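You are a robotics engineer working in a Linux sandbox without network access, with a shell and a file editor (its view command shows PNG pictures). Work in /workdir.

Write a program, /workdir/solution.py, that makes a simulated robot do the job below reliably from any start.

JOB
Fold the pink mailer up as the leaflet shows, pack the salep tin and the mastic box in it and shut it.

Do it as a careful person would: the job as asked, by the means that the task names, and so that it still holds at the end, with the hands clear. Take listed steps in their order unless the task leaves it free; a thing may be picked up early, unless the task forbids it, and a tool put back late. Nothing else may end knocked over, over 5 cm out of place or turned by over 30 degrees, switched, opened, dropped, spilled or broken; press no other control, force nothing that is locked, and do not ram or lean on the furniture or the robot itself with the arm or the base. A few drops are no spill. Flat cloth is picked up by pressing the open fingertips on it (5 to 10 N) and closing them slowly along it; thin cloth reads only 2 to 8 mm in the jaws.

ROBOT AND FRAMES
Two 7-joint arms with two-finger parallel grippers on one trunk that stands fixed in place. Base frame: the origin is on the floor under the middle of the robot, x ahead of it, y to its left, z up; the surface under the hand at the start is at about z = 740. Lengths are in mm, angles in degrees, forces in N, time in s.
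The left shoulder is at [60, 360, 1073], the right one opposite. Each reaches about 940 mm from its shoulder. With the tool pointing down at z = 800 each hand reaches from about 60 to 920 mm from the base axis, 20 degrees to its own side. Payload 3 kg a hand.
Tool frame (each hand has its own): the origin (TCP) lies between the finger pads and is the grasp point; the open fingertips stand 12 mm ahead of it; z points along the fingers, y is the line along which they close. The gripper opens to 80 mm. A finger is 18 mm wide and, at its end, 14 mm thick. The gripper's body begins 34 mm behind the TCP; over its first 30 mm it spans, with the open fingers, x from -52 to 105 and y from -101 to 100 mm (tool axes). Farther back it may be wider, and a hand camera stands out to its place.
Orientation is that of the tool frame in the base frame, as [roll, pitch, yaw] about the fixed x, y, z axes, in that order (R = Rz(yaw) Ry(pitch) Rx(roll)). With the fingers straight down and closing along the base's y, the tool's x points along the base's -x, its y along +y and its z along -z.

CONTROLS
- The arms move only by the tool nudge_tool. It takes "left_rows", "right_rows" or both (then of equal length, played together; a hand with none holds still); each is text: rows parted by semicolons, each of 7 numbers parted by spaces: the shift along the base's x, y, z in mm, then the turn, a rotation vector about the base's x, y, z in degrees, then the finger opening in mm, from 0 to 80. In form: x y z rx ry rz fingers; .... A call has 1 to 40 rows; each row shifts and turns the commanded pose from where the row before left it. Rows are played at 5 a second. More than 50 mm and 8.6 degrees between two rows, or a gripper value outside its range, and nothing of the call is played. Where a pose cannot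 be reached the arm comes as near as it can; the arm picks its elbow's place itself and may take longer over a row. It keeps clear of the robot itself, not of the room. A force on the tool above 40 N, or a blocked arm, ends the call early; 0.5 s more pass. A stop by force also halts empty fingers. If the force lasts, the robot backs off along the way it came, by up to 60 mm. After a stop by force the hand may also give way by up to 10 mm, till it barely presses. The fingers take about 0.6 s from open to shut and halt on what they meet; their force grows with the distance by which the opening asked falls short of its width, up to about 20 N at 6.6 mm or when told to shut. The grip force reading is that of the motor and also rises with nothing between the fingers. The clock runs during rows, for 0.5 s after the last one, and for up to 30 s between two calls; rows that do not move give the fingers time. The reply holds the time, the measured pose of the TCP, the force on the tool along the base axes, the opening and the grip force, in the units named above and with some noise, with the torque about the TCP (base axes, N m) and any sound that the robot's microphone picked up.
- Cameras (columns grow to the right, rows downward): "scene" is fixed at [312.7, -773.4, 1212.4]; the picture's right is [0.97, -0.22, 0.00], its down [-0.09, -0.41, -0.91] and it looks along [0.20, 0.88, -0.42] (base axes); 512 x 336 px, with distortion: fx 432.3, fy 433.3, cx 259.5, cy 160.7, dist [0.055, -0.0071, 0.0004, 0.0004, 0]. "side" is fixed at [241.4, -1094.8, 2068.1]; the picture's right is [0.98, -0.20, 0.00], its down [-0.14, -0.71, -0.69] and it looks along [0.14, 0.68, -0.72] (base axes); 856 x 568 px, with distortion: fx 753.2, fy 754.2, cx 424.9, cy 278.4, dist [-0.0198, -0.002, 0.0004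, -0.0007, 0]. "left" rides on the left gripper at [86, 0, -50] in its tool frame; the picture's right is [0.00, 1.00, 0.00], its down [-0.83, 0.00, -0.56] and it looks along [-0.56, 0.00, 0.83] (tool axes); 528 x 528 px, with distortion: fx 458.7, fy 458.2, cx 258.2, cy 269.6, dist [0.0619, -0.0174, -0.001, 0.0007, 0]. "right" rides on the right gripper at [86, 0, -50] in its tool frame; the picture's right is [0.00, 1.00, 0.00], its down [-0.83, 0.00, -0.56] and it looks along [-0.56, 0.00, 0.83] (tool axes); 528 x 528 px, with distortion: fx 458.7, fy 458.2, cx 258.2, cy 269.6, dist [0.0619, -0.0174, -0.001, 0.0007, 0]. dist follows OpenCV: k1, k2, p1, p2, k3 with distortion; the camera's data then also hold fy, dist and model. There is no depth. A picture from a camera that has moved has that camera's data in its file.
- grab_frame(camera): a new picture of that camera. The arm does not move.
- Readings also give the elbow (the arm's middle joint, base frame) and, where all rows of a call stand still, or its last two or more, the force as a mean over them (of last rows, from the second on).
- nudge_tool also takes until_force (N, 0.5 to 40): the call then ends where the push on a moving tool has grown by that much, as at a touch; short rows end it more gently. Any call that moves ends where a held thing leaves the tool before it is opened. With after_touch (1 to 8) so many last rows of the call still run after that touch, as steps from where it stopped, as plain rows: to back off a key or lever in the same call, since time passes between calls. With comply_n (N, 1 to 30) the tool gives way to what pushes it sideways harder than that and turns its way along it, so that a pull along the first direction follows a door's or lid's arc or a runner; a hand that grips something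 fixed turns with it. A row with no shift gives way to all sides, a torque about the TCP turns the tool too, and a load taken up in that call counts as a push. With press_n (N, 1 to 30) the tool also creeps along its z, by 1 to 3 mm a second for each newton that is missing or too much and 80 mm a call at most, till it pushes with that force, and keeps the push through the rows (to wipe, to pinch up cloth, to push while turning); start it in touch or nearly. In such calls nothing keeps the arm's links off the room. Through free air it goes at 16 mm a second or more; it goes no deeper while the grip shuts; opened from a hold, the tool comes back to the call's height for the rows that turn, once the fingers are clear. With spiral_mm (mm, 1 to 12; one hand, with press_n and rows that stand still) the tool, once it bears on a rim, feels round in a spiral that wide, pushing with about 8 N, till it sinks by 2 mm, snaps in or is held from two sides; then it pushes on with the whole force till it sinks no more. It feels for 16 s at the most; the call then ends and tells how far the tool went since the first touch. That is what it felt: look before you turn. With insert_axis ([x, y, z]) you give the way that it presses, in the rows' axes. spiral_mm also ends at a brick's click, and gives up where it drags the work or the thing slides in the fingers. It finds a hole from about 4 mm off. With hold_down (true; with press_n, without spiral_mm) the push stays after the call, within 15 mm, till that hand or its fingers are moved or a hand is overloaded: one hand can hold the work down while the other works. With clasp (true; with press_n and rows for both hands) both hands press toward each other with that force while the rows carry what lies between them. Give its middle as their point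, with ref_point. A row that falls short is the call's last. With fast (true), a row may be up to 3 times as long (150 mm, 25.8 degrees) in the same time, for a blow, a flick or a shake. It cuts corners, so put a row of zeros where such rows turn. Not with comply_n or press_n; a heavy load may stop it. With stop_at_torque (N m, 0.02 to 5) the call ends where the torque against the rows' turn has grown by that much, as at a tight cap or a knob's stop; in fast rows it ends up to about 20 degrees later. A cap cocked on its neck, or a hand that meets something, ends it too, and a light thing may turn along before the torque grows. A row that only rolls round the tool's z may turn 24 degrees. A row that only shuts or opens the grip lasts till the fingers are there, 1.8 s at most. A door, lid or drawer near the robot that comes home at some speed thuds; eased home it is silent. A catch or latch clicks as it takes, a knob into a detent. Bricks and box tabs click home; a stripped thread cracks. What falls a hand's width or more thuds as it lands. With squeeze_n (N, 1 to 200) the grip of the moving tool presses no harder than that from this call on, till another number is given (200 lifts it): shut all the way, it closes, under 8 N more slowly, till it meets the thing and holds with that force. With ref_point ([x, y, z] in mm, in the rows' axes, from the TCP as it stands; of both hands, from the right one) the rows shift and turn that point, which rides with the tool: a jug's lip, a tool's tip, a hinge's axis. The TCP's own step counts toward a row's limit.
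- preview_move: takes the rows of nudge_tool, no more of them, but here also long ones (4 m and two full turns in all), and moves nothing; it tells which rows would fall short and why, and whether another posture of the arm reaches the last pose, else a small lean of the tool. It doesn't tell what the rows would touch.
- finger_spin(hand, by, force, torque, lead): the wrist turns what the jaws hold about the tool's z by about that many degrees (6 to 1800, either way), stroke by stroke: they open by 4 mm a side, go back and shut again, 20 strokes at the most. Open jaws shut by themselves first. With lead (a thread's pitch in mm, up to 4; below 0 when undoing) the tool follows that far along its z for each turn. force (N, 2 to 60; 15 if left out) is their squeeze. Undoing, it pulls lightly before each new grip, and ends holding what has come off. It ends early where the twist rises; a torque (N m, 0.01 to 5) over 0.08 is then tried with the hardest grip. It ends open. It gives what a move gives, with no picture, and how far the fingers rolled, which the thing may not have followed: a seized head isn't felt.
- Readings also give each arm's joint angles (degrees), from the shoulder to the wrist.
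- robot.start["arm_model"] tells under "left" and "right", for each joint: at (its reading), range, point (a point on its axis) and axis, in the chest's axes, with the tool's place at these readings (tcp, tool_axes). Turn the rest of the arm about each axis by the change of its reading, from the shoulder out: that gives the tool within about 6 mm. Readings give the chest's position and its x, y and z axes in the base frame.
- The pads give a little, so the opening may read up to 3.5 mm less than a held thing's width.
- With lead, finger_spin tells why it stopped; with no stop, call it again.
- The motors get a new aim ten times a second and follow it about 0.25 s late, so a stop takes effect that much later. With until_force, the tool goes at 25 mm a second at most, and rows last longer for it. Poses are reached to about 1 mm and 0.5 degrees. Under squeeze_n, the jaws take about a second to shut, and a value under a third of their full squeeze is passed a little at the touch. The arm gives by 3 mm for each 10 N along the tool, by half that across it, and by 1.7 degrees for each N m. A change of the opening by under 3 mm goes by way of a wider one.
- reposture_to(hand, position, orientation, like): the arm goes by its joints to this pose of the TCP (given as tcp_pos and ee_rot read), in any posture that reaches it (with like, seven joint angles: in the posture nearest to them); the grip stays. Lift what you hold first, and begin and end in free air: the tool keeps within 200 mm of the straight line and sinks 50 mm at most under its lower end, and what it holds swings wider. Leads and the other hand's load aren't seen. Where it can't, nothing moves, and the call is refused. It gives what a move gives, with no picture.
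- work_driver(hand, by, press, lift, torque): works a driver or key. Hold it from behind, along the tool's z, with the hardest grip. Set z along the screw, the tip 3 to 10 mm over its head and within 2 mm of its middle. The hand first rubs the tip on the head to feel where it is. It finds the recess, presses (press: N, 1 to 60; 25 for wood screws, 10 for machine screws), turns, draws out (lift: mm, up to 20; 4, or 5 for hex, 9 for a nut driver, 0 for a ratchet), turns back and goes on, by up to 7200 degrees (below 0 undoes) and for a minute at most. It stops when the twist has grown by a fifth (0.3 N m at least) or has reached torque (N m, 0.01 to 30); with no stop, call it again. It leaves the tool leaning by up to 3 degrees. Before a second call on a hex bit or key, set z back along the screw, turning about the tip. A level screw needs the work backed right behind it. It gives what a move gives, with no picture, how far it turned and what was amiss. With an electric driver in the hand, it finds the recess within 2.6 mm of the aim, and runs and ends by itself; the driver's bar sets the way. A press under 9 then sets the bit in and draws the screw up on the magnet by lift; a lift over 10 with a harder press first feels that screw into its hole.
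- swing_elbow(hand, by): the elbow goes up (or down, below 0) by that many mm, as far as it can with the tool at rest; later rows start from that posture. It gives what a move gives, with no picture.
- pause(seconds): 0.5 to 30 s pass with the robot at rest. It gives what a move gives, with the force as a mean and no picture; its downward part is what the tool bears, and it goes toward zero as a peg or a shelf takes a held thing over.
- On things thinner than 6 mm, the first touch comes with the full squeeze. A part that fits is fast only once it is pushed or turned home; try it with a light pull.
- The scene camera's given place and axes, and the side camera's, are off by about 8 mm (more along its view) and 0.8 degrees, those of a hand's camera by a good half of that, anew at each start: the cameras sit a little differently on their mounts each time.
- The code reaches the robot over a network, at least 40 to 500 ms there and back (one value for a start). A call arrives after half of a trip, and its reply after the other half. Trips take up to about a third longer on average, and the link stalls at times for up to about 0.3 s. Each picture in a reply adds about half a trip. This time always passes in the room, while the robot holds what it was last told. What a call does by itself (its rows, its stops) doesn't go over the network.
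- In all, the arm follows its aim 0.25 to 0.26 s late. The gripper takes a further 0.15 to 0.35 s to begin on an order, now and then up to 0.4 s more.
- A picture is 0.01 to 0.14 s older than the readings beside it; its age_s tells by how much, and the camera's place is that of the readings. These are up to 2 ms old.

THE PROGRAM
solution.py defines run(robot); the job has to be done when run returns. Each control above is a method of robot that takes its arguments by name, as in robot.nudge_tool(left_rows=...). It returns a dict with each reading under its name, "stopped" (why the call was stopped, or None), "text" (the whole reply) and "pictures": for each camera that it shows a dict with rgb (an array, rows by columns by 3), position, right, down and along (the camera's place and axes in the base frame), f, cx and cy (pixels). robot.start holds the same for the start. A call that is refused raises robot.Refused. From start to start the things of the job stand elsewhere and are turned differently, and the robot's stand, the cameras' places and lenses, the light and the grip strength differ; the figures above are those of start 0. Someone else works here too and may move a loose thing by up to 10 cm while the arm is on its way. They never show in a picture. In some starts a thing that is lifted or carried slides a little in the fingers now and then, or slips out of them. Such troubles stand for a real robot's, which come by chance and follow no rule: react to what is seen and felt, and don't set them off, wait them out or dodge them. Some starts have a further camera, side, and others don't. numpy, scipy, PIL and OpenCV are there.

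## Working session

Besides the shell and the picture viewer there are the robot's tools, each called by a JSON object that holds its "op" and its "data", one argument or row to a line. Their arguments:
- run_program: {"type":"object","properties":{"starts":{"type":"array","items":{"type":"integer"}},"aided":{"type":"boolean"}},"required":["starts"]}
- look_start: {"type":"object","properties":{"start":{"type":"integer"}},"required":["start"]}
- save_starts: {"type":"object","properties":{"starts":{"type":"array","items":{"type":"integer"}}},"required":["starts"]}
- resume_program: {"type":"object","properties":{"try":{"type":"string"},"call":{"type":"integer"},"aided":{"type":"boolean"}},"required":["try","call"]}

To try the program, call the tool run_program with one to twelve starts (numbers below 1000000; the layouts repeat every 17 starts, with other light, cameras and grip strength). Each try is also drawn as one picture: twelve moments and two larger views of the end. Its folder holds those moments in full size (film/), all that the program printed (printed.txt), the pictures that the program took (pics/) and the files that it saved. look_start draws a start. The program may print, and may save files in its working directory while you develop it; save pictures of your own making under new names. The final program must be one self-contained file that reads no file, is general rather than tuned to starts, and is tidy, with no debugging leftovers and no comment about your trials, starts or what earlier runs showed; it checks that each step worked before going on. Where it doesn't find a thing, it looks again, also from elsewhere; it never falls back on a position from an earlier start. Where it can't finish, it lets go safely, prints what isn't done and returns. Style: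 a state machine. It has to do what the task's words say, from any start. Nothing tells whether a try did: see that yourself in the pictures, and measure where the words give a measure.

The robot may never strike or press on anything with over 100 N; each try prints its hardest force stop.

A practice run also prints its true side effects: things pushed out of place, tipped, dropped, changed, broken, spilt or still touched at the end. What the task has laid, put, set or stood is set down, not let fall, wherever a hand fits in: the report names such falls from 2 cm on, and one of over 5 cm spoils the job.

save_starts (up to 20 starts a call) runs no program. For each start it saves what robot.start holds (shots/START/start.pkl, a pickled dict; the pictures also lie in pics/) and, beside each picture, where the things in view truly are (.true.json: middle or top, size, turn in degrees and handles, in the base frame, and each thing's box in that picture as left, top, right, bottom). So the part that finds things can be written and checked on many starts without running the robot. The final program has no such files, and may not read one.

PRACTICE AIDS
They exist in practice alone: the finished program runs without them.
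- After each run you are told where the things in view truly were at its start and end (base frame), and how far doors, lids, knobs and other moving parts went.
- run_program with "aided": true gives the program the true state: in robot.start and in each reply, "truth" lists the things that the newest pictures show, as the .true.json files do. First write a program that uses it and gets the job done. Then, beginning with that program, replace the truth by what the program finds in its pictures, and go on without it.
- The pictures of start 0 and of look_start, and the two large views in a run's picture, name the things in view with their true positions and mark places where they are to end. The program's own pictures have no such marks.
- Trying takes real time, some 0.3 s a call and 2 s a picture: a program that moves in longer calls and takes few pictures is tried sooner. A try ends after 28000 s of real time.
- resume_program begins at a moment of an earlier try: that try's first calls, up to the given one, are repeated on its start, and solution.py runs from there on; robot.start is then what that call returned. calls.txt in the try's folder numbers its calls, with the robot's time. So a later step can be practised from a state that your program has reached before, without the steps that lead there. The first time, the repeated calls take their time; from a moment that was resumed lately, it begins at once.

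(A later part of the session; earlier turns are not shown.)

```bash
cd /workdir; cat src/c_arms.py; sed -n 1,420p src/d_job.py
```

```text
# ---------------------------------------------------------------------------------------------- arms

DOWN = [0, 0, -1]
TIP, FINGER = 12.4, 14.0
INNER_EDGE, OUTER_EDGE = (-9, 0, TIP), (9, 0, TIP)
ELBOW_UP = (0, 0, 0, 135, 0, 45, -90)
ELBOW_IN = (90, 70, -97, 132, 73, 84, -134)
ELBOW_OUT = (-80, 30, 90, 135, -38, 52, -58)


def rest(side):
    return Pose(vec(540, -330 * side, TABLE + 230), -90 * side)


class Arms:
    """Moves the hands along ways (lists of poses) and keeps track of what they were last told."""

    def __init__(self, robot):
        self.robot = robot
        self.reply = robot.start
        self.holding = {}
        self.clicks = 0
        self.aim = {side: self.measured(side).opened(float(np.clip(round(self.opening(side)), 0, 80)))
                    for side in NAME}

    def read(self, side, what):
        return np.array(self.reply[f'{NAME[side]}_{what}'], float)

    def force(self, side):
        return self.read(side, 'force')

    def opening(self, side):
        return float(self.read(side, 'opening'))

    def measured(self, side):
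        turn = Rotation.from_euler('xyz', self.read(side, 'ee_rot'), degrees=True) * UPRIGHT.inv()
        az, pitch, tilt = turn.as_euler('ZYX', degrees=True)
        return Pose(self.read(side, 'tcp_pos'), wrap(az, -120 * side), -pitch, tilt)

    def picture(self, side):
        return self.robot.grab_frame(camera=NAME[side])['pictures'][NAME[side]]

    def wait(self, seconds):
        self.reply = self.robot.pause(seconds=seconds)

    def rows(self, side, way, step, turn):
        """The rows that lead along a way, the number of the pose that each heads for, and the last pose."""
        here, rows, targets = self.aim[side], [], []
        for k, goal in enumerate(way):
            goal = replace(goal, az=wrap(goal.az, -120 * side), grip=here.grip if goal.grip is None else goal.grip)
            shift = goal.p - here.p
            angles = vec(here.az, here.lean, here.tilt)
            swing = vec(goal.az, goal.lean, goal.tilt) - angles
            n = int(max(1, np.ceil(max(np.linalg.norm(shift) / step, np.abs(swing).sum() / turn) - 1e-6)))
            for i in range(n):
                before, after = attitude(*angles + swing * i / n), attitude(*angles + swing * (i + 1) / n)
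                rows.append([*shift / n, *(after * before.inv()).as_rotvec(degrees=True), goal.grip])
                targets.append(k)
            here = goal
        return rows, targets, here

    def move(self, ways, step=45.0, turn=8.0, wait=0, **options):
        """Plays a way for each hand named, then wait rows at rest. Gives what is left of the ways after a stop."""
        plans = {side: self.rows(side, way, step, turn) for side, way in ways.items()}
        n = max(len(rows) for rows, _, _ in plans.values()) + wait
        for rows, targets, end in plans.values():
            targets += targets[-1:] * (n - len(rows))
            rows += [[0] * 6 + [end.grip]] * (n - len(rows))
        for i in range(0, n, 40):
            text = {f'{NAME[side]}_rows': ';'.join(' '.join(f'{v:.3f}' for v in row) for row in rows[i:i + 40])
                    for side, (rows, _, _) in plans.items()}
            self.reply = self.robot.nudge_tool(**text, **options)
            self.clicks += len(re.findall(r'heard:.*click', self.reply['text']))
            row = re.search(r'(?:stopped in|as far as the arm can:) row (\d+)', self.reply['text'])
            if row or self.reply['stopped']:
                row = min(i + (int(row[1]) - 1 if row else 0), n - 1)
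                for side in NAME:
                    self.aim[side] = self.measured(side).opened(
                        plans[side][0][row][6] if side in plans else self.aim[side].grip)
                return {side: ways[side][targets[row]:] for side, (_, targets, _) in plans.items()}
        for side, (_, _, end) in plans.items():
            self.aim[side] = end.up(self.measured(side).p[2] - end.p[2]) if 'press_n' in options else end
        return {}

    def go(self, ways, **options):
        """Moves to the end of the ways, and goes on after a stop unless a free hand has run into something."""
        for _ in range(4):
            ways = self.move(ways, **options)
            if not ways:
                return
            side = LEFT if '(left hand)' in self.reply['text'] else RIGHT
            if 'force on the tool passed' in self.reply['text'] and side not in self.holding:
                break
            for holder, push in self.holding.items():
                if holder not in ways:
                    self.bear(holder, push)
        raise Setback('a hand could not get along its way')

    def grip(self, side, opening, wait=2, **options):
        self.go({side: [self.aim[side].opened(opening)]}, wait=wait, **options)

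    def bear(self, side, push, tries=9):
        """Edges on until the hand pushes with the given force."""
        for _ in range(tries):
            miss = push + self.force(side)
            if np.linalg.norm(miss) < 1.5 + 0.05 * np.linalg.norm(push):
                return
            shift = 0.35 * miss
            self.move({side: [self.aim[side].moved(shift * min(1, 4 / np.linalg.norm(shift)))]}, step=1.5, wait=3)

    def hold(self, side, pose, force, sideways=0):
        """Comes down on the card at pose and stays pressed on it."""
        self.holding[side] = vec(0, 0, -force) + sideways
        self.go({side: [pose.up(z) for z in (17, 10, 6, 4, 2)]}, step=8, wait=3)
        self.bear(side, self.holding[side])
        require(abs(self.measured(side).p[2] - pose.p[2]) < 8, 'the card is not where the hand was to hold it')

    def touch(self, side, pose):
        """Sets the fingertips lightly on the table at pose."""
        self.go({side: [pose.up(z) for z in (13, 6, 3, 1, -0.5)]}, step=12, wait=3)
        for _ in range(6):
            if self.force(side)[2] > 1.5:
                return
            self.go({side: [self.aim[side].up(-1)]}, wait=3)

    def let_go(self, side):
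        """Takes a holding hand off the card, up and outwards."""
        at, out = self.aim[side], vec(0, -side, 0)
        self.go({side: [at.up(12), at.up(35).moved(30 * out), at.up(70).moved(130 * out)]})
        del self.holding[side]

    def way_home(self, side):
        x, y, z = self.aim[side].p
        return [replace(self.aim[side], p=vec(x, (y + rest(side).p[1]) / 2, max(z, TABLE + 150))), rest(side)]

    def settle(self, side, posture=ELBOW_UP):
        """Brings the hand to its resting place and the arm into the given posture."""
        home = rest(side)
        self.go({side: self.way_home(side)})
        astray = np.linalg.norm(self.measured(side).p - home.p) > 2.5
        if astray or np.abs(self.read(side, 'joint angles') - posture)[[1, 4]].max() > 10:
            self.reply = self.robot.reposture_to(hand=NAME[side], position=home.p.tolist(), like=list(posture),
                                                 orientation=home.R.as_euler('xyz', degrees=True).tolist())


# ---------------------------------------------------------------------------------------------- the job

Load = namedtuple('Load', 'side item grasp')


def rim(crease, radius, angle, y=0.0):
    """A point on the underside of a flap that has come up by angle about its crease in the table's plane."""
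    return (crease + radius * cos(angle) + SKIN * sin(angle), y, SKIN + radius * sin(angle) - SKIN * cos(angle))


class Job:
    """The steps. Each ends with a look at its result, and raises Setback if something goes wrong on the way.

    The lead hand is the one on the lid's side of the blank once that lies across the robot. Steps that are done on
    both sides of the mailer take which: 1 for the side of the lead hand, -1 for the other.
    """

    def __init__(self, robot):
        self.arms = Arms(robot)
        self.eyes = Eyes()
        self.mailer = make_mailer()
        self.tin, self.mastic = make_item('salep tin', 'teal', 95, 56, 3), make_item('mastic box', 'yellow', 80, 50)
        self.lead = None
        self.flat_place = None
        self.load = None

    @property
    def box(self):
        return self.mailer.frame

    @property
    def across(self):
        """The mailer's frame, turned so that x runs towards the front wall and the lid, one for each hand."""
        return self.box.turned(90 * self.lead)

    @property
    def lid_is_up(self):
        return self.angle('back') > 45

    def angle(self, *hinges):
        return sum(self.mailer.angles[hinge] for hinge in hinges)

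    # ------------------------------------------------------------------ looking

    def view(self, side):
        hands = {hand: self.arms.measured(hand).opened(self.arms.opening(hand)) for hand in NAME}
        return self.eyes.view(side, self.arms.picture(side), hands)

    def views_from(self, poses):
        self.arms.go({side: [pose.opened(80)] for side, pose in poses.items()}, wait=2)
        return [self.view(side) for side in poses]

    def sees(self, thing, poses):
        views = self.views_from(poses)
        return self.eyes.follow(thing, views) or self.eyes.find(thing, views)

    def seek(self, *things):
        """Looks over the table from one place after another until the things are found."""
        missing = list(things)
        for x, y, lean in ((540, 260, 0), (540, 400, 22), (680, 240, 10), (420, 240, 10), (680, 420, 22), (420, 420, 22)):
            views = self.views_from({side: Pose(vec(x, -y * side, TABLE + 330), -90 * side, lean) for side in NAME})
            missing = [thing for thing in missing if not self.eyes.find(thing, views)]
            if not missing:
                return
        raise Setback(f'the {missing[0].name} is nowhere to be seen')

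    def vantage(self, side, ahead, height, az=-90.0, lean=0.0):
        x, y, _ = self.box.point(0, 10 if self.lid_is_up else 80)
        return Frame(x, y, -90).pose(side, (170, ahead, height), az + 90, lean)

    def look(self, sides=None):
        """Measures the mailer anew with the hands that are free, and from other places if that fails."""
        arms = self.arms
        sides = sides or [side for side in NAME if side not in arms.holding]
        arms.go({side: arms.way_home(side) for side in sides})
        wings_in = self.angle(('wing', LEFT), ('wing', RIGHT)) > 130
        best = (50, 300, -90, -8) if wings_in else (0, 270 if self.lid_is_up else 230)
        for place in (best, (-60, 290), (0, 330)):
            if self.sees(self.mailer, {side: self.vantage(side, *place) for side in sides}):
                return
        raise Setback('the mailer cannot be made out')

    def trace(self, side, item):
        """Looks for an item that has left the hand: in the mailer, and then on the table."""
        item.floor, seen = CARD, False
        if self.lid_is_up:
            self.arms.settle(-side)
            seen = any(self.sees(item, {side: self.box.pose(side, (x, 13, 280), -90, 15)}) for x in (0, 60))
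            self.arms.settle(side)
        if not seen:
            self.seek(item)
        self.load = None

    # ------------------------------------------------------------------ after a setback

    def put_back(self, side, grasp):
        x, y, _ = self.box.local(self.arms.aim[side].p)
        if self.lid_is_up and side * x < 200:
            way = ((side * x, y, 95), (side * x, -27, 95), (215, -30, 95), (215, -30, 36))
            self.arms.go({side: [self.over_floor(side, *at) for at in way]}, step=30)
        self.arms.go({side: [grasp.up(18)]}, step=30)
        self.set_down(side, grasp)

    def retreat(self):
        """Puts back what is being carried and takes both hands away from their work to their resting places."""
        arms = self.arms
        holders, arms.holding = arms.holding, {}
        if self.load and self.has(self.load.side, self.load.item):
            self.put_back(self.load.side, self.load.grasp)
        for side in sorted(NAME, key=lambda hand: hand in holders):
            if side not in holders:
                arms.move({side: [arms.aim[side].opened(np.clip(arms.opening(side) + 18, 30, 80))]}, wait=3, squeeze_n=200)
            at = arms.aim[side].up(4)
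            arms.move({side: [at, at.drawn_back(15), at.drawn_back(50).up(20)]}, step=15)
            arms.settle(side)

    def recover(self):
        self.retreat()
        if self.mailer.frame:
            self.look()
        if self.load:
            self.trace(self.load.side, self.load.item)

    # ------------------------------------------------------------------ making room

    def survey(self):
        self.seek(self.mailer, self.tin, self.mastic)
        self.lead = RIGHT if cos(self.box.yaw) < 0 else LEFT
        self.flat_place = Frame(float(np.clip(self.box.x, 530, 600)), 50 * self.lead, 90 + 90 * self.lead)

    def obstacles(self):
        return [item for item in (self.tin, self.mastic) if self.in_the_way(item.frame.x, item.frame.y)]

    def in_the_way(self, x, y):
        """Whether an item at this place would lie where the blank is turned or the hands work."""
        frames = [self.box.towards(self.flat_place, k) for k in np.linspace(0, 1, 11)]
        corners = np.array([frame.point(*c)[:2] for frame in frames for c in self.mailer.flat_corners])
        return np.hypot(x - self.flat_place.x, y) < 370 or np.linalg.norm(corners - (x, y), axis=1).min() < 65

    def pick(self, item, az_wanted):
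        """Takes an item from the table. Gives the hand and the pose in which it was gripped."""
        arms, side = self.arms, item.side

        def above(z):
            az = min((item.frame.yaw, item.frame.yaw + 180), key=lambda a: abs(wrap(a + az_wanted * side)))
            return Pose(item.frame.point(0, 0, z) + max(0, z - 70) / 2 * vec(cos(az), sin(az), 0), az, grip=80)

        arms.go({-side: arms.way_home(-side)})
        height = 170
        for _ in range(8):
            before = item.frame.point(0, 0)
            if not self.sees(item, {side: above(height)}):
                if height > 70:
                    self.seek(item)
                    arms.settle(-side)
                height = 170
            elif self.lid_is_up and abs(self.box.local(item.frame.point(0, 0))[0]) < 195:
                self.draw_away(side, item)
                height = 170
            elif height > 70 or np.linalg.norm(item.frame.point(0, 0) - before) > 8:
                height = 70
            else:
                break
        else:
            raise Setback(f'the {item.name} does not stay in view')
        grasp = above(GRIP_HEIGHT).opened(0)
        arms.go({side: [above(36)]})
        require(not arms.move({side: [grasp.opened(80)]}, step=5, until_force=8), f'a finger came down on the {item.name}')
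        self.load = Load(side, item, grasp)
        arms.grip(side, 0, wait=4)
        require(self.has(side, item), f'the fingers missed the {item.name}')
        return side, grasp

    def draw_away(self, side, item):
        """Slides an item under a fingertip from beside the mailer to where the hand has room to take it."""
        arms = self.arms
        x, y, _ = self.box.local(item.frame.point(0, 0))
        require(not self.is_inside(item), f'the {item.name} cannot be reached')
        top = self.box.pose(side, (side * x, y, ITEM_HEIGHT), -90, 0, -15, 0, ref=(0, -FINGER, TIP))
        out = self.box.along(side * 230 - x, 0)
        arms.go({side: [top.up(80).moved(out), top.up(50), top.up(15)]}, step=30)
        arms.move({side: [top.up(2)]}, step=4, until_force=5)
        arms.move({side: [arms.aim[side]]}, wait=5, press_n=4, insert_axis=DOWN)
        arms.go({side: [arms.aim[side].moved(out)]}, step=4, press_n=4, insert_axis=DOWN)
        arms.go({side: [arms.aim[side].up(z) for z in (4, 25, 110)]})
        item.frame = Frame(*(item.frame.point(0, 0) + out)[:2], item.frame.yaw)

    def has(self, side, item):
        return abs(self.arms.opening(side) - item.width + 1.5) < 4

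    def carry(self, side, item, way, **options):
        self.arms.go({side: way}, **options)
        require(self.has(side, item), f'the {item.name} slipped out of the fingers')

    def set_down(self, side, pose):
        """Lowers what the hand holds until it stands on the table at pose, and lets go."""
        arms = self.arms
        arms.go({side: [pose.up(12)]}, step=30)
        arms.move({side: [pose.up(0.5)]}, step=4, wait=1, until_force=4)
        arms.grip(side, 80, wait=3)
        arms.go({side: [arms.aim[side].up(120)]})

    def clear(self):
        """Moves the two items to the sides if they lie in the way."""
        for item in self.obstacles():
            side, grasp = self.pick(item, 90)
            x = self.flat_place.x
            y = next(y for y in -side * np.arange(380, 800, 20) if not self.in_the_way(x, y))
            spot = Pose(vec(x, y, grasp.p[2]), 0 if cos(grasp.az) > 0 else 180, grip=0)
            self.carry(side, item, [grasp.up(18), spot.up(18)], step=30, wait=1)
            self.set_down(side, spot)
            item.frame, self.load = Frame(x, y, spot.az), None
            self.arms.settle(side)

    def lies_across(self):
        goal, box = self.flat_place, self.box
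        return abs(wrap(goal.yaw - box.yaw)) < 10 and abs(goal.x - box.x) < 25 and abs(goal.y - box.y) < 40

    def turn(self):
        """Slides the blank under two fingertips until it lies across the robot."""
        self.look()
        for _ in range(3):
            if not self.lies_across():
                self.slide(self.box, self.flat_place)
                self.look()

    def slide(self, start, goal):
        arms = self.arms
        spot = max(product((-112, 112), (-55, 55)), key=lambda p: min(frame.along(*p)[1] for frame in (start, goal)))

        def at(k, side):
            frame = start.towards(goal, k)
            out = -side * frame.along(*spot)
            return Pose(frame.point(0, 0, CARD + TIP) + out, heading(*out[:2]), grip=0)

        arms.go({side: [at(0, side).up(120)] for side in NAME})
        arms.go({side: [at(0, side).up(z) for z in (15, 6, 2)] for side in NAME}, step=25, wait=2)
        arms.move({side: [arms.aim[side]] for side in NAME}, wait=5, press_n=5, insert_axis=DOWN)
        length = max(sum(np.linalg.norm(at(k + 0.1, side).p - at(k, side).p) for k in np.arange(0, 1.1, 0.1))
                     for side in NAME)
        arms.go({side: [at(k, side).up(arms.aim[side].p[2] - at(k, side).p[2])
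                        for k in sweep(0, 1.12, int(length / 3) + 1)] for side in NAME},
                press_n=5, insert_axis=DOWN)
        arms.go({side: [arms.aim[side].up(z) for z in (4, 25, 110)] for side in NAME})
        self.mailer.frame = goal

    def calibrate(self):
        """Finds how the cameras sit on the hands, from views of the flat blank from several directions."""
        views = []
        for place in ((-70, 230, -165, 0), (0, 170, -90, 15), (70, 230, -20, 0), (0, 230, -90, 0)):
            views += self.views_from({side: self.vantage(side, *place) for side in NAME})
        self.eyes.calibrate(self.mailer, views)

    # ------------------------------------------------------------------ front and back

    def pry(self, side, pose_at, radius, force, inward):
        """With a finger on the table beside the card's edge, presses against that edge.

        Gives how far from the expected place the edge was felt, and how far the arm gives under the force.
        """
        arms = self.arms
        arms.go({side: [arms.aim[side].moved(4.5 * inward)]}, step=2, wait=3)
        arms.bear(side, force * inward + vec(0, 0, -0.5), tries=7)
        require(-arms.force(side) @ inward > 0.6 * force, 'the finger found no edge')
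        error = (arms.measured(side).p - pose_at(0, radius).p) @ inward
        give = (arms.aim[side].p - arms.measured(side).p) @ inward
        return inward * (min(error, 0) + max(error - 1, 0)), give

    def lift_flap(self, side, hinge, crease, radius):
        """Brings a flap of the flat blank up by its edge, far enough for a finger to get under it."""
        arms = self.arms
        for force in (8.5, 9.5, 10.5):
            if self.angle(hinge) > 16:
                return
            frame = self.across
            inward = frame.along(-side, 0)

            def edge(a, r):
                return frame.pose(side, rim(crease, r, a, 24), 90, 0, np.interp(a, (16, 52), (-1, 18)), 0,
                                  ref=(0, -FINGER, TIP))

            beside = edge(0, radius + 5)
            hold = frame.pose(-side, (88 - crease, 8, 0), 0, -27, grip=80, ref=OUTER_EDGE)
            self.mailer.expect({hinge: 24})
            for hand in NAME:
                arms.settle(hand)
            arms.go({side: [beside.up(110)]})
            arms.go({-side: [hold.up(110)]})
            arms.go({side: [beside.up(25)], -side: [hold.up(25)]}, wait=1)
            arms.touch(side, beside)
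            arms.hold(-side, hold, 18, -3.5 * inward)
            error, give = self.pry(side, edge, radius, force, inward)
            arms.go({side: [edge(a, radius - np.interp(a, (40, 60), (give, 10))).moved(error)
                            for a in sweep(0, 60, 15)]}, wait=1)
            arms.go({side: [edge(50, radius - 6), edge(40, radius + 2), edge(40, radius + 22)]}, step=15)
            arms.go({-side: [hold.up(4), hold.up(30)]}, step=15)
            arms.holding.clear()
            self.look()
        require(self.angle(hinge) > 16, f'the {hinge} does not come up')

    def crease_wall(self, side, frame, target):
        """Presses the wall under the fingertips down to the target angle, so that it springs back to upright."""
        arms, inward = self.arms, frame.along(-side, 0)
        for _ in range(14):
            pose, force = arms.measured(side), arms.force(side)
            x, _, z = frame.local(pose.p + pose.R.apply(INNER_EDGE))
            u, w = side * x - HALF_Y, z - SKIN
            angle = heading(u, w) + np.degrees(SKIN / np.hypot(u, w))
            if angle > target - 0.7:
                break
            down = np.clip(min(0.8 * (target - angle), 0.5 * (17 - force[2])), 0, 4)
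            shift = vec(0, 0, -down) + 0.4 * (0.3 * force[2] + 1 + force @ inward) * inward
            arms.go({side: [arms.aim[side].moved(shift)]}, step=2.5, wait=7)
        arms.go({side: [arms.aim[side].up(0.4 * max(0, force[2] - 8))]}, wait=25)

    def push_over(self, side, crease, radius, held_at, start, end, target=None):
        """Gets under a lifted flap and turns it over, while the other hand holds the blank."""
        arms, frame = self.arms, self.across
        inward = frame.along(-side, 0)

        def under(a, r=radius - 10, lean=-25):
            return frame.pose(side, rim(crease, r, a), 0, lean, grip=30, ref=INNER_EDGE)

        hold = frame.pose(-side, (held_at - crease, 0, 0), 0, -25, grip=70, ref=OUTER_EDGE)
        beside = under(start, radius - 8).moved(-20 * inward)
        for hand in NAME:
            arms.settle(hand)
        arms.go({side: [beside.up(40).moved(-15 * inward)], -side: [hold.up(100), hold.up(25)]})
        arms.go({side: [beside]}, wait=1)
        arms.hold(-side, hold, 16, -2 * inward)
        arms.go({side: [under(a) for a in np.linspace(start, end, 20)]}, step=8, wait=2)
        if target:
            self.crease_wall(side, frame, target)
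        back = [under(a, lean=-20) for a in sweep(end, end / 2 - 5, 4)]
        arms.go({side: back + [back[-1].up(50).moved(-20 * inward)]}, step=18)
        arms.go({-side: [hold.up(z) for z in (4, 30, 100)]})
        arms.holding.clear()

    def fold_front(self):
        self.lift_flap(-self.lead, 'front', HALF_Y, FRONT)
        self.mailer.expect({'front': 88}, {('front ear', side): -10 for side in NAME})
        self.push_over(-self.lead, HALF_Y, FRONT, 125, 24, 136, target=149)
        self.look()

    def bend_tuck(self):
        """Bends the tuck flap up: it is the handle by which the lid and the back wall are raised."""
        self.lift_flap(self.lead, 'tuck', HALF_Y + BACK + LID, TUCK)
        self.mailer.expect({'tuck': 60})
        self.push_over(self.lead, HALF_Y + BACK + LID, TUCK, 95, 21, 120)
        self.look()

    def raise_back(self):
        """Turns the blank by the tuck flap until the lid points away, then swings the lid and the back wall up."""
        arms, side, start = self.arms, self.lead, self.box
        goal = Frame(float(np.clip(self.flat_place.x - 70, 490, 530)), -60 * side, 270)

        def pinch(frame, back, flap, grip=0):
            y, z = vec(HALF_Y, SKIN) + (BACK + LID) * vec(cos(back), sin(back)) + (TUCK - 3.6) * vec(cos(flap), sin(flap))
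            return frame.turned(90 * side).pose(side, (y, 28, z), 90, 0, 90 - flap, grip).flipped()

        def flap_at(back):
            return np.interp(back, (0, 80, 142), (92, 92, 120))

        arms.settle(-side)
        flap = self.angle('tuck') + 6
        arms.go({side: [pinch(start, 0, flap, 40).drawn_back(45)]})
        arms.go({side: [pinch(start, 0, flap, 40)]}, step=15, wait=1)
        arms.grip(side, 0, wait=3)
        require(arms.opening(side) > 1.5, 'the fingers missed the tuck flap')
        arms.go({side: [pinch(start.towards(goal, k), 0, np.interp(k, (0, 1 / 3), (flap, 92))).up(5)
                        for k in np.linspace(0, 1, 18)] + [pinch(goal, 0, 92)]}, step=25, wait=1)
        self.mailer.frame = goal
        require(arms.opening(side) > 1.5, 'the tuck flap slipped out of the fingers')
        self.hold_down(-side)
        self.mailer.expect({'back': 77, 'lid': 1, 'tuck': 2})
        arms.go({side: [pinch(goal, a, flap_at(a)) for a in sweep(0, 142, 25)]}, step=20, wait=1)
        arms.wait(6)
        arms.go({side: [pinch(goal, a, flap_at(a) - 10) for a in sweep(142, 80, 7)]}, step=25, wait=1)
        arms.grip(side, 50)
        arms.go({side: [arms.aim[side].up(40), arms.aim[side].up(40).moved(vec(0, -200 * side, 0))]})
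        self.look()

    def crease_back(self):
        arms, side = self.arms, self.lead
        self.hold_down(-side)
        frame = self.across

        def behind(a):
            return frame.pose(side, rim(HALF_Y, 47, a, 34), 0, np.interp(a, (60, 115), (-31, -8)), grip=30,
                              ref=INNER_EDGE)

        ready, aside = behind(35).moved(frame.along(30 * side, 0)), frame.along(0, -250)
        self.mailer.expect({'back': 88}, {('back ear', ear): -13 for ear in NAME})
        arms.settle(side)
        arms.go({side: [ready.moved(aside).up(170), ready.moved(aside).up(20), ready]})
        arms.go({side: [behind(a) for a in np.linspace(35, 138, 17)]}, step=8, wait=2)
        self.crease_wall(side, frame, 149.5)
        arms.go({side: [behind(a) for a in np.linspace(138, 35, 12)] + [ready]}, step=15)
        arms.go({side: [ready.moved(aside).up(20), ready.moved(aside).up(80)]})
        self.look()

    # ------------------------------------------------------------------ ears, sides, wings and tuck

    def hold_down(self, side, y=-30):
        """Has a hand hold the mailer: at y on its side wall if that stands, else on the strip that lies flat."""
        arms = self.arms
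        if side in arms.holding:
            return
        arms.settle(side)
        if self.angle(('outer', side)) > 80:
            top = self.box.pose(side, (89.3, y, 60.6), -29, -33.5, -17.5, grip=0, ref=(-3, 0, TIP))
            arms.go({side: [top.up(50).moved(self.box.along(40 * side, 0)), top.up(25)]}, wait=1)
            arms.hold(side, top, 14, self.box.along(-2 * side, 0))
        else:
            strip = self.box.pose(side, (188, 0, 0), 0, -20, grip=70, ref=OUTER_EDGE)
            arms.go({side: [strip.up(100), strip.up(25)]}, wait=1)
            arms.hold(side, strip, 16)

    def get_ready(self, side, posture, held_at=-30):
        """Makes one hand ready for work on the mailer while the other holds it down."""
```

```bash
cd /workdir; sed -n 420,860p src/d_job.py
```

```text
        """Makes one hand ready for work on the mailer while the other holds it down."""
        if side in self.arms.holding:
            self.arms.let_go(side)
            self.look()
        if -side not in self.arms.holding:
            self.hold_down(-side, held_at)
            self.look()
        self.arms.settle(side, posture)

    def fold_back_ear(self, side):
        arms, box = self.arms, self.box

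        def ear(a):
            grip, r = np.interp(a, (40, 90), (78, 36)), np.interp(a, (60, 100), (35, 43))
            at = (EAR_X + r * cos(a) + SKIN * sin(a), 57.5 - r * sin(a) + SKIN * cos(a), 35)
            return box.pose(side, at, -min(a, 90), -27, 0, grip, ref=(-9, -grip / 2, TIP))

        ready, out = ear(-22).moved(box.along(0, 2)), box.along(side * cos(22), sin(22))
        arms.go({side: [ready.moved(70 * out).up(60), ready.moved(45 * out), ready]}, step=30)
        arms.go({side: [ear(a) for a in sweep(-22, 146, 21)]}, wait=1)
        arms.wait(5)
        arms.go({side: [ear(a) for a in sweep(146, 72, 7)]})

    def square_back(self, side):
        """Takes the folded back ear and draws the back wall upright by it."""
        arms = self.arms
        arms.go({side: [self.box.pose(side, (87, 22, 44), -88, -20, grip=30)]})
        arms.grip(side, 0, wait=5, squeeze_n=3)
        arms.go({side: [self.box.pose(side, (86, 14, 37), -88, -22)]}, step=3, wait=2)
        arms.grip(side, 36, squeeze_n=200)

    def fold_front_ear(self, side):
        arms, box = self.arms, self.box

        def ear(a):
            past = np.interp(a, (88, 105), (0, 1))
            at = (EAR_X + 38 * cos(a) + SKIN * sin(a), -57.5 + 38 * sin(a) - SKIN * cos(a) + 2 * past, 30)
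            return box.pose(side, at, -90, -10, -20, 0, ref=(18 * past - 9, FINGER, TIP))

        ready = ear(-25).moved(box.along(0, -10))
        arms.go({side: [ready.up(50), ready]}, step=30)
        arms.go({side: [ear(a) for a in sweep(-25, 150, 20)]}, wait=1)
        arms.wait(5)
        arms.go({side: [ear(a) for a in sweep(150, 68, 8)]})

    def square_front(self, side):
        """Nudges the front wall upright from outside."""
        def at(x, y):
            return self.box.pose(side, (x, y, 45), -90, -15, grip=0, ref=INNER_EDGE)

        self.arms.go({side: [at(115, -55), at(110, -80), at(65, -78)]}, step=25)
        self.arms.go({side: [at(65, -56.5)]}, step=5, wait=3)
        self.arms.go({side: [at(65, -75)]}, step=8)

    def fold_ears(self, which):
        """Turns in the two ears of one side. That pushes the walls out, so after the last ears they are set right."""
        arms, side = self.arms, which * self.lead
        self.get_ready(side, ELBOW_IN)
        walls = 83 if which > 0 else 88
        self.mailer.expect({('back ear', side): 83, ('front ear', side): 85, 'front': walls, 'back': walls})
        for fold, square in ((self.fold_back_ear, self.square_back), (self.fold_front_ear, self.square_front)):
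            fold(side)
            if which < 0:
                square(side)
            arms.go({side: [arms.aim[side].up(45)]})
        self.look()

    def raise_strip(self, side):
        """Lifts the strip of a side by its end until a finger gets under it, and stands it up."""
        arms, box = self.arms, self.box

        def end(a, r, tilt, lean=0, grip=0, depth=0):
            return box.pose(side, rim(HALF_X, r, a), -90, lean, tilt, grip, ref=(0, grip / 2 + FINGER, TIP - depth))

        def under(a, r):
            return end(a, r, np.interp(a, (6, 30), (-4, -25)), np.interp(a, (30, 60), (0, -12)), depth=9).moved(error)

        if self.angle(('outer', side)) < 12:
            beside = end(0, STRIP + 5, 1)
            arms.go({side: [beside.up(60), beside.up(25)]}, wait=1)
            arms.touch(side, beside)
            error, give = self.pry(side, lambda a, r: end(a, r, 1), STRIP, 5, box.along(-side, 0))
            arms.go({side: [end(a, STRIP - give - a / 20, np.interp(a, (6, 25), (1, -15))).moved(error)
                            for a in sweep(0, 42, 14)]}, wait=1)
            away = end(42, STRIP + 12, -15)
        else:
            error = 0
            away = under(20, STRIP + 14).up(80)
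        arms.go({side: [away, under(20, STRIP + 14), under(6, STRIP + 10)]}, step=15, wait=2)
        arms.go({side: [under(a, STRIP - 4) for a in np.interp(range(19), (0, 6, 12, 18), (6, 20, 40, 65))]},
                step=8, wait=1)
        arms.go({side: [end(a, STRIP - 16, -15, -12, 40) for a in np.linspace(70, 92, 6)]}, step=8, wait=1)

    def prop_up(self, side):
        """Pushes a side wall that has sprung out upright with the outer finger, the inner one above its curl."""
        def behind(a, r=55, tilt=-40, grip=60):
            return self.box.pose(side, rim(HALF_X, r, a), -90, -12, tilt, grip, ref=(0, -grip / 2, TIP))

        start = self.angle(('outer', side)) - 14
        ready = behind(start).moved(self.box.along(25 * side, 0))
        self.arms.go({side: [ready.up(70), ready]}, step=30)
        self.arms.go({side: [behind(a) for a in np.linspace(start, 90, 10)]}, step=8)
        self.arms.go({side: [behind(89, 55 - 12 * k, 28 * k - 40, 60 - 10 * k) for k in sweep(0, 1, 6)]}, wait=1)

    def roll_in(self, side):
        """Stands the strip of a side up and rolls its upper half over the ears and down inside them."""
        arms, box = self.arms, self.box

        def over(a, r, grip, tilt, corner):
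            top = vec(HALF_X, SIDE + SKIN) + ROLL * vec(-sin(a / 2), cos(a / 2))
            x, z = top + r * vec(-sin(a), cos(a)) + SKIN * vec(cos(a), sin(a))
            return box.pose(side, (x, 0, z), -90, -12, tilt, grip, ref=(0, grip / 2 + corner, TIP))

        def down(a):
            return over(a, np.interp(a, (80, 120), (38, 43)), np.interp(a, (90, 115, 140, 160), (66, 54, 42, 28)),
                        np.interp(a, (110, 155), (-12, 0)), 0)

        if self.angle(('outer', side), ('top', side), ('inner', side)) > 130:
            self.prop_up(side)
            start, caught = 110, 134
        else:
            self.raise_strip(side)
            arms.go({side: [over(a, 42, 66, -12, FINGER) for a in sweep(0, 80, 10)]}, step=8, wait=1)
            start, caught = 80, 110
        arms.go({side: [down(a) for a in sweep(start, caught, 5)]}, step=8, wait=1)
        arms.let_go(-side)
        for start, end in ((caught, 140), (140, 160)):
            arms.go({side: [down(a) for a in sweep(start, end, 5)]}, step=8, wait=1)

    def latch(self, side):
        """Squeezes the two walls of a side together and presses on them. Tabs that have overshot their slots get slack."""
        arms = self.arms

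        def astride(z, grip=0, tilt=0):
            return self.box.pose(side, (85 - np.interp(grip, (12, 30), (0, 7)), 0, z), -90, -12, tilt, grip)

        arms.go({side: [astride(35, 30, 8), astride(33, 28, 16)]}, wait=2)
        for _ in range(3):
            arms.move({side: [astride(32, tilt=16)]}, wait=6, squeeze_n=200)
            arms.move({side: [astride(35)]}, turn=4, wait=4)
            if arms.opening(side) < 11:
                break
            arms.move({side: [astride(35)]}, wait=4, squeeze_n=5)
            arms.move({side: [astride(32, tilt=16)]}, turn=4, wait=1)
        else:
            raise Setback('the two walls do not come together')
        clicks = arms.clicks
        arms.move({side: [astride(35)]}, wait=4, squeeze_n=6)
        for slack in (12.5, 14, 12.5, None):
            for z in (33, 30, 27, 24, 21):
                arms.move({side: [astride(z)]}, wait=4)
                if arms.force(side)[2] > 20:
                    break
            if arms.clicks > clicks or not slack:
                break
            for grip in (0, slack, 0):
                arms.move({side: [astride(31, grip)]}, wait=5)
        arms.move({side: [arms.aim[side].opened(70)]}, wait=3, squeeze_n=200)
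        arms.go({side: [astride(50).opened(70), astride(110).opened(70)]})

    def fold_side(self, which):
        side = which * self.lead
        self.get_ready(side, ELBOW_IN)
        self.mailer.expect({('outer', side): 90, ('top', side): 90, ('inner', side): 90},
                           {('front ear', side): 90, ('back ear', side): 90, 'front': 86, 'back': 85})
        self.roll_in(side)
        self.latch(side)
        self.look()

    def lid_hinge(self):
        """Where the lid's crease lies, as y and z in the mailer's frame."""
        return vec(HALF_Y, SKIN) + BACK * vec(cos(self.angle('back')), sin(self.angle('back')))

    def fold_wing(self, which):
        """Sweeps a wing of the upright lid forward and pinches it against the lid."""
        arms, side = self.arms, which * self.lead
        self.get_ready(side, ELBOW_UP)
        box, out = self.box, self.box.along(45 * side, 0)
        lid_y = self.lid_hinge()[0] + 46 * cos(self.angle('back', 'lid'))

        def wing(a):
            r, corner = np.interp(a, (0, 40, 70, 100), (38, 44, 44, 31)), np.interp(a, (70, 100), (FINGER, 0))
            z = np.interp(a, (0, 35, 100), (102, 108, 112))
            at = (WING_X + r * cos(a) + SKIN * sin(a), lid_y - r * sin(a) + SKIN * cos(a), z)
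            return box.pose(side, at, 0, -66, grip=36, ref=(-9, 18 + corner, TIP))

        gap = CARD + 30 * sin(156)
        pinch = box.pose(side, (WING_X + 30 * cos(156), lid_y + SKIN - gap / 2, 112), 0, -66, grip=36, ref=INNER_EDGE)
        self.mailer.expect({('wing', side): 89, 'back': 89, 'lid': 0})
        arms.go({side: [wing(-14).moved(2 * out).up(60), wing(-14).moved(out), wing(-14)]}, step=35)
        require(not arms.move({side: [wing(a) for a in sweep(-14, 125, 21)]}, step=8, wait=1, until_force=13),
                'the wing does not give')
        arms.go({side: [pinch]}, step=5, wait=1)
        arms.grip(side, gap, wait=28)
        arms.grip(side, 36)
        arms.go({side: [wing(a) for a in (125, 110, 95, 80)] + [wing(80).moved(out)]}, step=12)
        self.look()

    def fold_tuck(self):
        """Takes the tuck flap from above and bends it forward against the lid."""
        arms, side = self.arms, -self.lead
        self.get_ready(side, ELBOW_OUT)
        box, hinge, upright = self.box, self.lid_hinge(), self.angle('back', 'lid')

        def pinch(lid, flap, grip=0):
            y, z = hinge + LID * vec(cos(lid), sin(lid)) + (TUCK - 8) * vec(cos(flap), sin(flap))
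            return box.pose(side, (0, y, z), 0, 0, flap - 90, grip)

        flap = upright + self.angle('tuck')
        ready = pinch(upright, flap, 50)
        self.mailer.expect({'back': 84, 'lid': -17, 'tuck': 50})
        arms.go({side: [ready.drawn_back(45).moved(box.along(150 * side, 0)), ready.drawn_back(45)]})
        arms.go({side: [ready]}, step=15, wait=1)
        arms.grip(side, 0, wait=3)
        require(arms.opening(side) > 1.5, 'the fingers missed the tuck flap')
        arms.go({side: [pinch(upright + k * (40 - upright), flap + k * (148 - flap)) for k in sweep(0, 1, 14)]},
                step=15, wait=1)
        arms.wait(5)
        arms.go({side: [pinch(40 + 28 * k, 148 - 28 * k) for k in sweep(0, 1, 5)]}, step=15, wait=1)
        arms.grip(side, 50)
        at = arms.aim[side]
        arms.go({side: [at.drawn_back(45), replace(at, tilt=0).up(70).moved(box.along(150 * side, -20))]})
        arms.let_go(-side)
        arms.settle(side)
        self.look()

    # ------------------------------------------------------------------ packing and shutting

    def is_inside(self, item):
        x, y, _ = self.box.local(item.frame.point(0, 0))
        return abs(x) < HALF_X and abs(y) < HALF_Y

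    def over_floor(self, side, x, y, z):
        return self.box.pose(side, (x, y, z), -90)

    def stow(self, side, item, grasp, x, height):
        """Carries the item in over the side wall, in front of the wing, and sets it down across the floor."""
        arms, at = self.arms, partial(self.over_floor, side)
        self.carry(side, item, [grasp.up(18), at(215, -30, 36)], step=30, wait=1)
        self.look([-side])
        self.carry(side, item, [at(215, -30, 95), at(x, -25, 95), at(x, 2, 85)], step=30, wait=1)
        item.frame, item.floor = Frame(*arms.aim[side].p[:2], arms.aim[side].az), 85 - GRIP_HEIGHT
        self.eyes.follow(item, [self.view(side)])
        y = 4.5 - self.box.local(item.frame.point(0, 0))[1] + self.box.local(arms.measured(side).p)[1]
        item.floor = CARD
        arms.move({side: [at(x, y, 85), at(x, y, height)]}, step=6, wait=1, until_force=8)
        require(arms.measured(side).p[2] < TABLE + 45, f'the {item.name} does not go in')
        arms.grip(side, item.width + 6, wait=4)
        arms.go({side: [at(x, y, 48)]}, step=8)
        item.frame = Frame(*at(x, 4, 0).p[:2], arms.aim[side].az)

    def leave(self, side, item):
        self.arms.go({side: [self.over_floor(side, *at) for at in ((0, 0, 60), (0, -30, 100), (220, -30, 130))]})
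        self.look()
        self.trace(side, item)

    def pack_tin(self):
        """Sets the tin down in the mailer and pushes it on towards the side wall, to make room for the mastic box."""
        side, grasp = self.pick(self.tin, 150)
        self.stow(side, self.tin, grasp, 17, 30)
        for way, step in ((((-29, 48), (-29, 29.5)), 10), (((-6, 29.5), (-10, 29.5)), 4)):
            self.arms.go({side: [self.over_floor(side, x, 3, z).opened(0) for x, z in way]}, step=step, wait=2)
        self.tin.frame = Frame(*self.box.point(35 * side, 4)[:2], self.tin.frame.yaw)
        self.leave(side, self.tin)

    def pack_mastic(self):
        side, grasp = self.pick(self.mastic, 150)
        tin_x = side * self.box.local(self.tin.frame.point(0, 0))[0]
        self.stow(side, self.mastic, grasp, 21 if tin_x < 0 else -21, 33.5)
        self.leave(side, self.mastic)

    def lid_hangs(self):
        """Whether the lid has come to rest half shut, with the tuck flap outside."""
        return 114 < self.angle('back', 'lid') < 152

    def reopen_lid(self):
        """Gets under the tuck flap from the side and swings a hanging lid back up."""
        arms, side = self.arms, self.lead
        if not self.lid_hangs():
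            return
        self.get_ready(side, ELBOW_UP)
        box, hinge, start, tuck = self.box, self.lid_hinge(), self.angle('back', 'lid'), self.angle('tuck')

        def under(lid, x=60):
            flap = lid + tuck
            y, z = hinge + LID * vec(cos(lid), sin(lid)) + 28 * vec(cos(flap), sin(flap)) + 17 * vec(-sin(flap), cos(flap))
            return box.pose(side, (x, y, z), 0, -66, grip=0, ref=(0, 0, TIP))

        self.mailer.expect({'back': 84, 'lid': -12, 'tuck': tuck})
        arms.go({side: [under(start + 4, 170).up(60), under(start + 4, 125)]})
        arms.go({side: [under(start + 4)]}, step=15)
        arms.go({side: [under(lid) for lid in sweep(start, 33, 20)]}, step=15, wait=25)
        arms.go({side: [under(lid) for lid in sweep(33, 85, 8)] + [under(85, 130)]}, step=15)
        arms.let_go(-side)
        self.look()

    def on_lid(self, lid, from_end, tilt, grip):
        """The lead hand with its rear fingertip on the lid, from_end before the tuck flap's crease."""
        y, z = vec(HALF_Y - 1, BACK + SKIN) + (LID - from_end) * vec(cos(lid), sin(lid)) + SKIN * vec(sin(lid), -cos(lid))
        return self.box.pose(self.lead, (0, y, z), 0, 0, tilt, grip, ref=(0, -grip / 2, TIP))

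    def steer_lid(self):
        """Pushes the lid over with the rear finger while the front finger bends the tuck flap and steers it in."""
        arms, side, box, push = self.arms, self.lead, self.box, self.on_lid

        def cradle(lid, tuck, on_tuck, grip):
            """What puts the front fingertip on the tuck flap, on_tuck from its crease."""
            under = on_tuck * sin(tuck) - SKIN * cos(tuck) + SKIN
            behind = np.sqrt(grip ** 2 - under ** 2)
            from_end = behind - on_tuck * cos(tuck) - SKIN * sin(tuck)
            return lid, from_end, lid - 180 + heading(behind, under), grip

        def through(*marks, steps):
            return [np.array([np.interp(k, range(len(marks)), column) for column in zip(*marks)])
                    for k in sweep(0, len(marks) - 1, steps)]

        def advance(way):
            arms.go({side: way}, step=4, wait=1)
            require(np.linalg.norm(arms.force(side)) < 17 and arms.opening(side) < way[-1].grip + 8, 'the tuck flap jams')

        lid, tuck = self.angle('back', 'lid'), self.angle('tuck')
        start = heading(*self.lid_hinge() + LID * vec(cos(lid), sin(lid)) - (HALF_Y - 1, BACK + SKIN)) - 12
        ready = push(start, 10, -28, 80)
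        arms.go({side: [ready.up(70).moved(box.along(120 * side, -40)), ready.up(60).moved(box.along(0, 5)), ready]},
                step=25, wait=1)
        marks = (start, 10, -28), (max(90, start + 15), 22, -28), (140, 36, -26)
        arms.go({side: [push(*mark, 80) for mark in through(*marks, steps=20)]}, step=8, wait=1)
        for mark in through((140, tuck - 6, 39, 76), (143, 114, 36, 50), steps=7):
            advance([push(*cradle(*mark))])
        for marks in pairwise(((143, 114, 36), (151, 116, 35), (159, 114, 26), (166, 106, 15))):
            advance([push(*cradle(*mark, 50)) for mark in through(*marks, steps=5)])
        for marks in pairwise((cradle(166, 106, 15, 50)[:3], (173, 49, -5), (174, 42, -20), (174, 28, -20))):
            advance([push(*mark, 50) for mark in through(*marks, steps=5)])

    def shut_lid(self):
        arms, side = self.arms, self.lead
        self.get_ready(side, ELBOW_UP, held_at=10)
        self.mailer.expect({'back': 90, 'lid': 91, 'tuck': 88})
        if self.angle('back', 'lid') < 152:
            self.steer_lid()
        else:
            arms.go({side: [self.on_lid(150, 28, -20, 50).up(z) for z in (60, 0)]})
        for lid in range(174, 192, 2):
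            arms.go({side: [self.on_lid(lid, 28, -15, 50)]}, step=4, wait=3)
            if arms.force(side)[2] > (9 if lid > 177 else 6):
                break
        arms.wait(8)
        arms.go({side: [arms.aim[side].up(8), arms.aim[side].up(25)]}, step=3, wait=3)
        arms.go({side: [arms.aim[side].up(60)]})
        arms.let_go(-side)
        arms.wait(8)
        self.look()


# ---------------------------------------------------------------------------------------------- state machine

@dataclass(frozen=True)
class State:
    task: str
    action: Callable
    achieved: Callable
    then: str
    after_setback: str = None
    tries: int = 3


def folded(least, *hinges):
    """The check that each of these creases stays folded by more than least; ('wing', 1) is on the lead hand's side."""
    def achieved(job):
        return all(job.angle(h if isinstance(h, str) else (h[0], h[1] * job.lead)) > least for h in hinges)
    return achieved


STATES = {
    'survey': State('find the blank and the two items', Job.survey, lambda job: job.lead, 'clear'),
    'clear': State('move the items out of the way', Job.clear, lambda job: not job.obstacles(), 'turn', tries=6),
    'turn': State('turn the blank into place', Job.turn, Job.lies_across, 'calibrate'),
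    'calibrate': State('calibrate the hand cameras', Job.calibrate, lambda job: job.eyes.calibrated, 'front'),
    'front': State('fold the front wall up', Job.fold_front, folded(78, 'front'), 'handle', tries=4),
    'handle': State('bend the tuck flap up', Job.bend_tuck, folded(48, 'tuck'), 'back', tries=4),
    'back': State('fold the back wall up', Job.raise_back, folded(50, 'back'), 'crease'),
    'crease': State('crease the back wall', Job.crease_back, folded(82, 'back'), 'first ears'),
    'first ears': State('turn the first ears in', partial(Job.fold_ears, which=1),
                        folded(60, ('back ear', 1), ('front ear', 1)), 'second ears'),
    'second ears': State('turn the other ears in', partial(Job.fold_ears, which=-1),
                         folded(60, ('back ear', -1), ('front ear', -1)), 'first side'),
    'first side': State('fold the first side wall', partial(Job.fold_side, which=-1),
                        folded(82, ('outer', -1)), 'second side', tries=4),
    'second side': State('fold the other side wall', partial(Job.fold_side, which=1),
                         folded(82, ('outer', 1)), 'first wing', tries=4),
    'first wing': State('fold the first wing', partial(Job.fold_wing, which=1), folded(78, ('wing', 1)), 'second wing'),
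    'second wing': State('fold the other wing', partial(Job.fold_wing, which=-1), folded(78, ('wing', -1)), 'tuck'),
    'tuck': State('fold the tuck flap', Job.fold_tuck, folded(35, 'tuck'), 'tin'),
    'tin': State('pack the salep tin', Job.pack_tin, lambda job: job.is_inside(job.tin), 'mastic', tries=5),
    'mastic': State('pack the mastic box', Job.pack_mastic, lambda job: job.is_inside(job.mastic), 'shut', tries=5),
    'shut': State('shut the lid', Job.shut_lid, lambda job: job.angle('back', 'lid') > 170, 'done',
                  after_setback='reopen', tries=4),
    'reopen': State('open the lid for another try', Job.reopen_lid, lambda job: not job.lid_hangs(), 'tuck'),
}


def work(job, refused, state='survey'):
    """Runs the states. One that is entered anew after a setback is passed over if its aim is seen to be achieved."""
    setbacks, visited = Counter(), set()
    shaken = False
    while state != 'done':
        step = STATES[state]
        try:
            if shaken:
                job.recover()
                shaken = False
            if not (state in visited and step.achieved(job)):
                visited.add(state)
                step.action(job)
                require(step.achieved(job), 'the look afterwards does not show it done')
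            state = step.then
        except (Setback, refused) as why:
            print(f'Could not {step.task}: {why}.')
            setbacks[state] += 1
            if setbacks[state] >= step.tries:
                break
            state, shaken = step.after_setback or state, True
    with suppress(Setback, refused):
        job.retreat()
    left = []
    while state != 'done':
        if not (state in visited and STATES[state].achieved(job)):
            left.append(STATES[state].task)
        state = STATES[state].then
    print(f'Not done: {"; ".join(left)}.' if left else 'The mailer is folded, packed and shut.')


def run(robot):
    work(Job(robot), robot.Refused)
```

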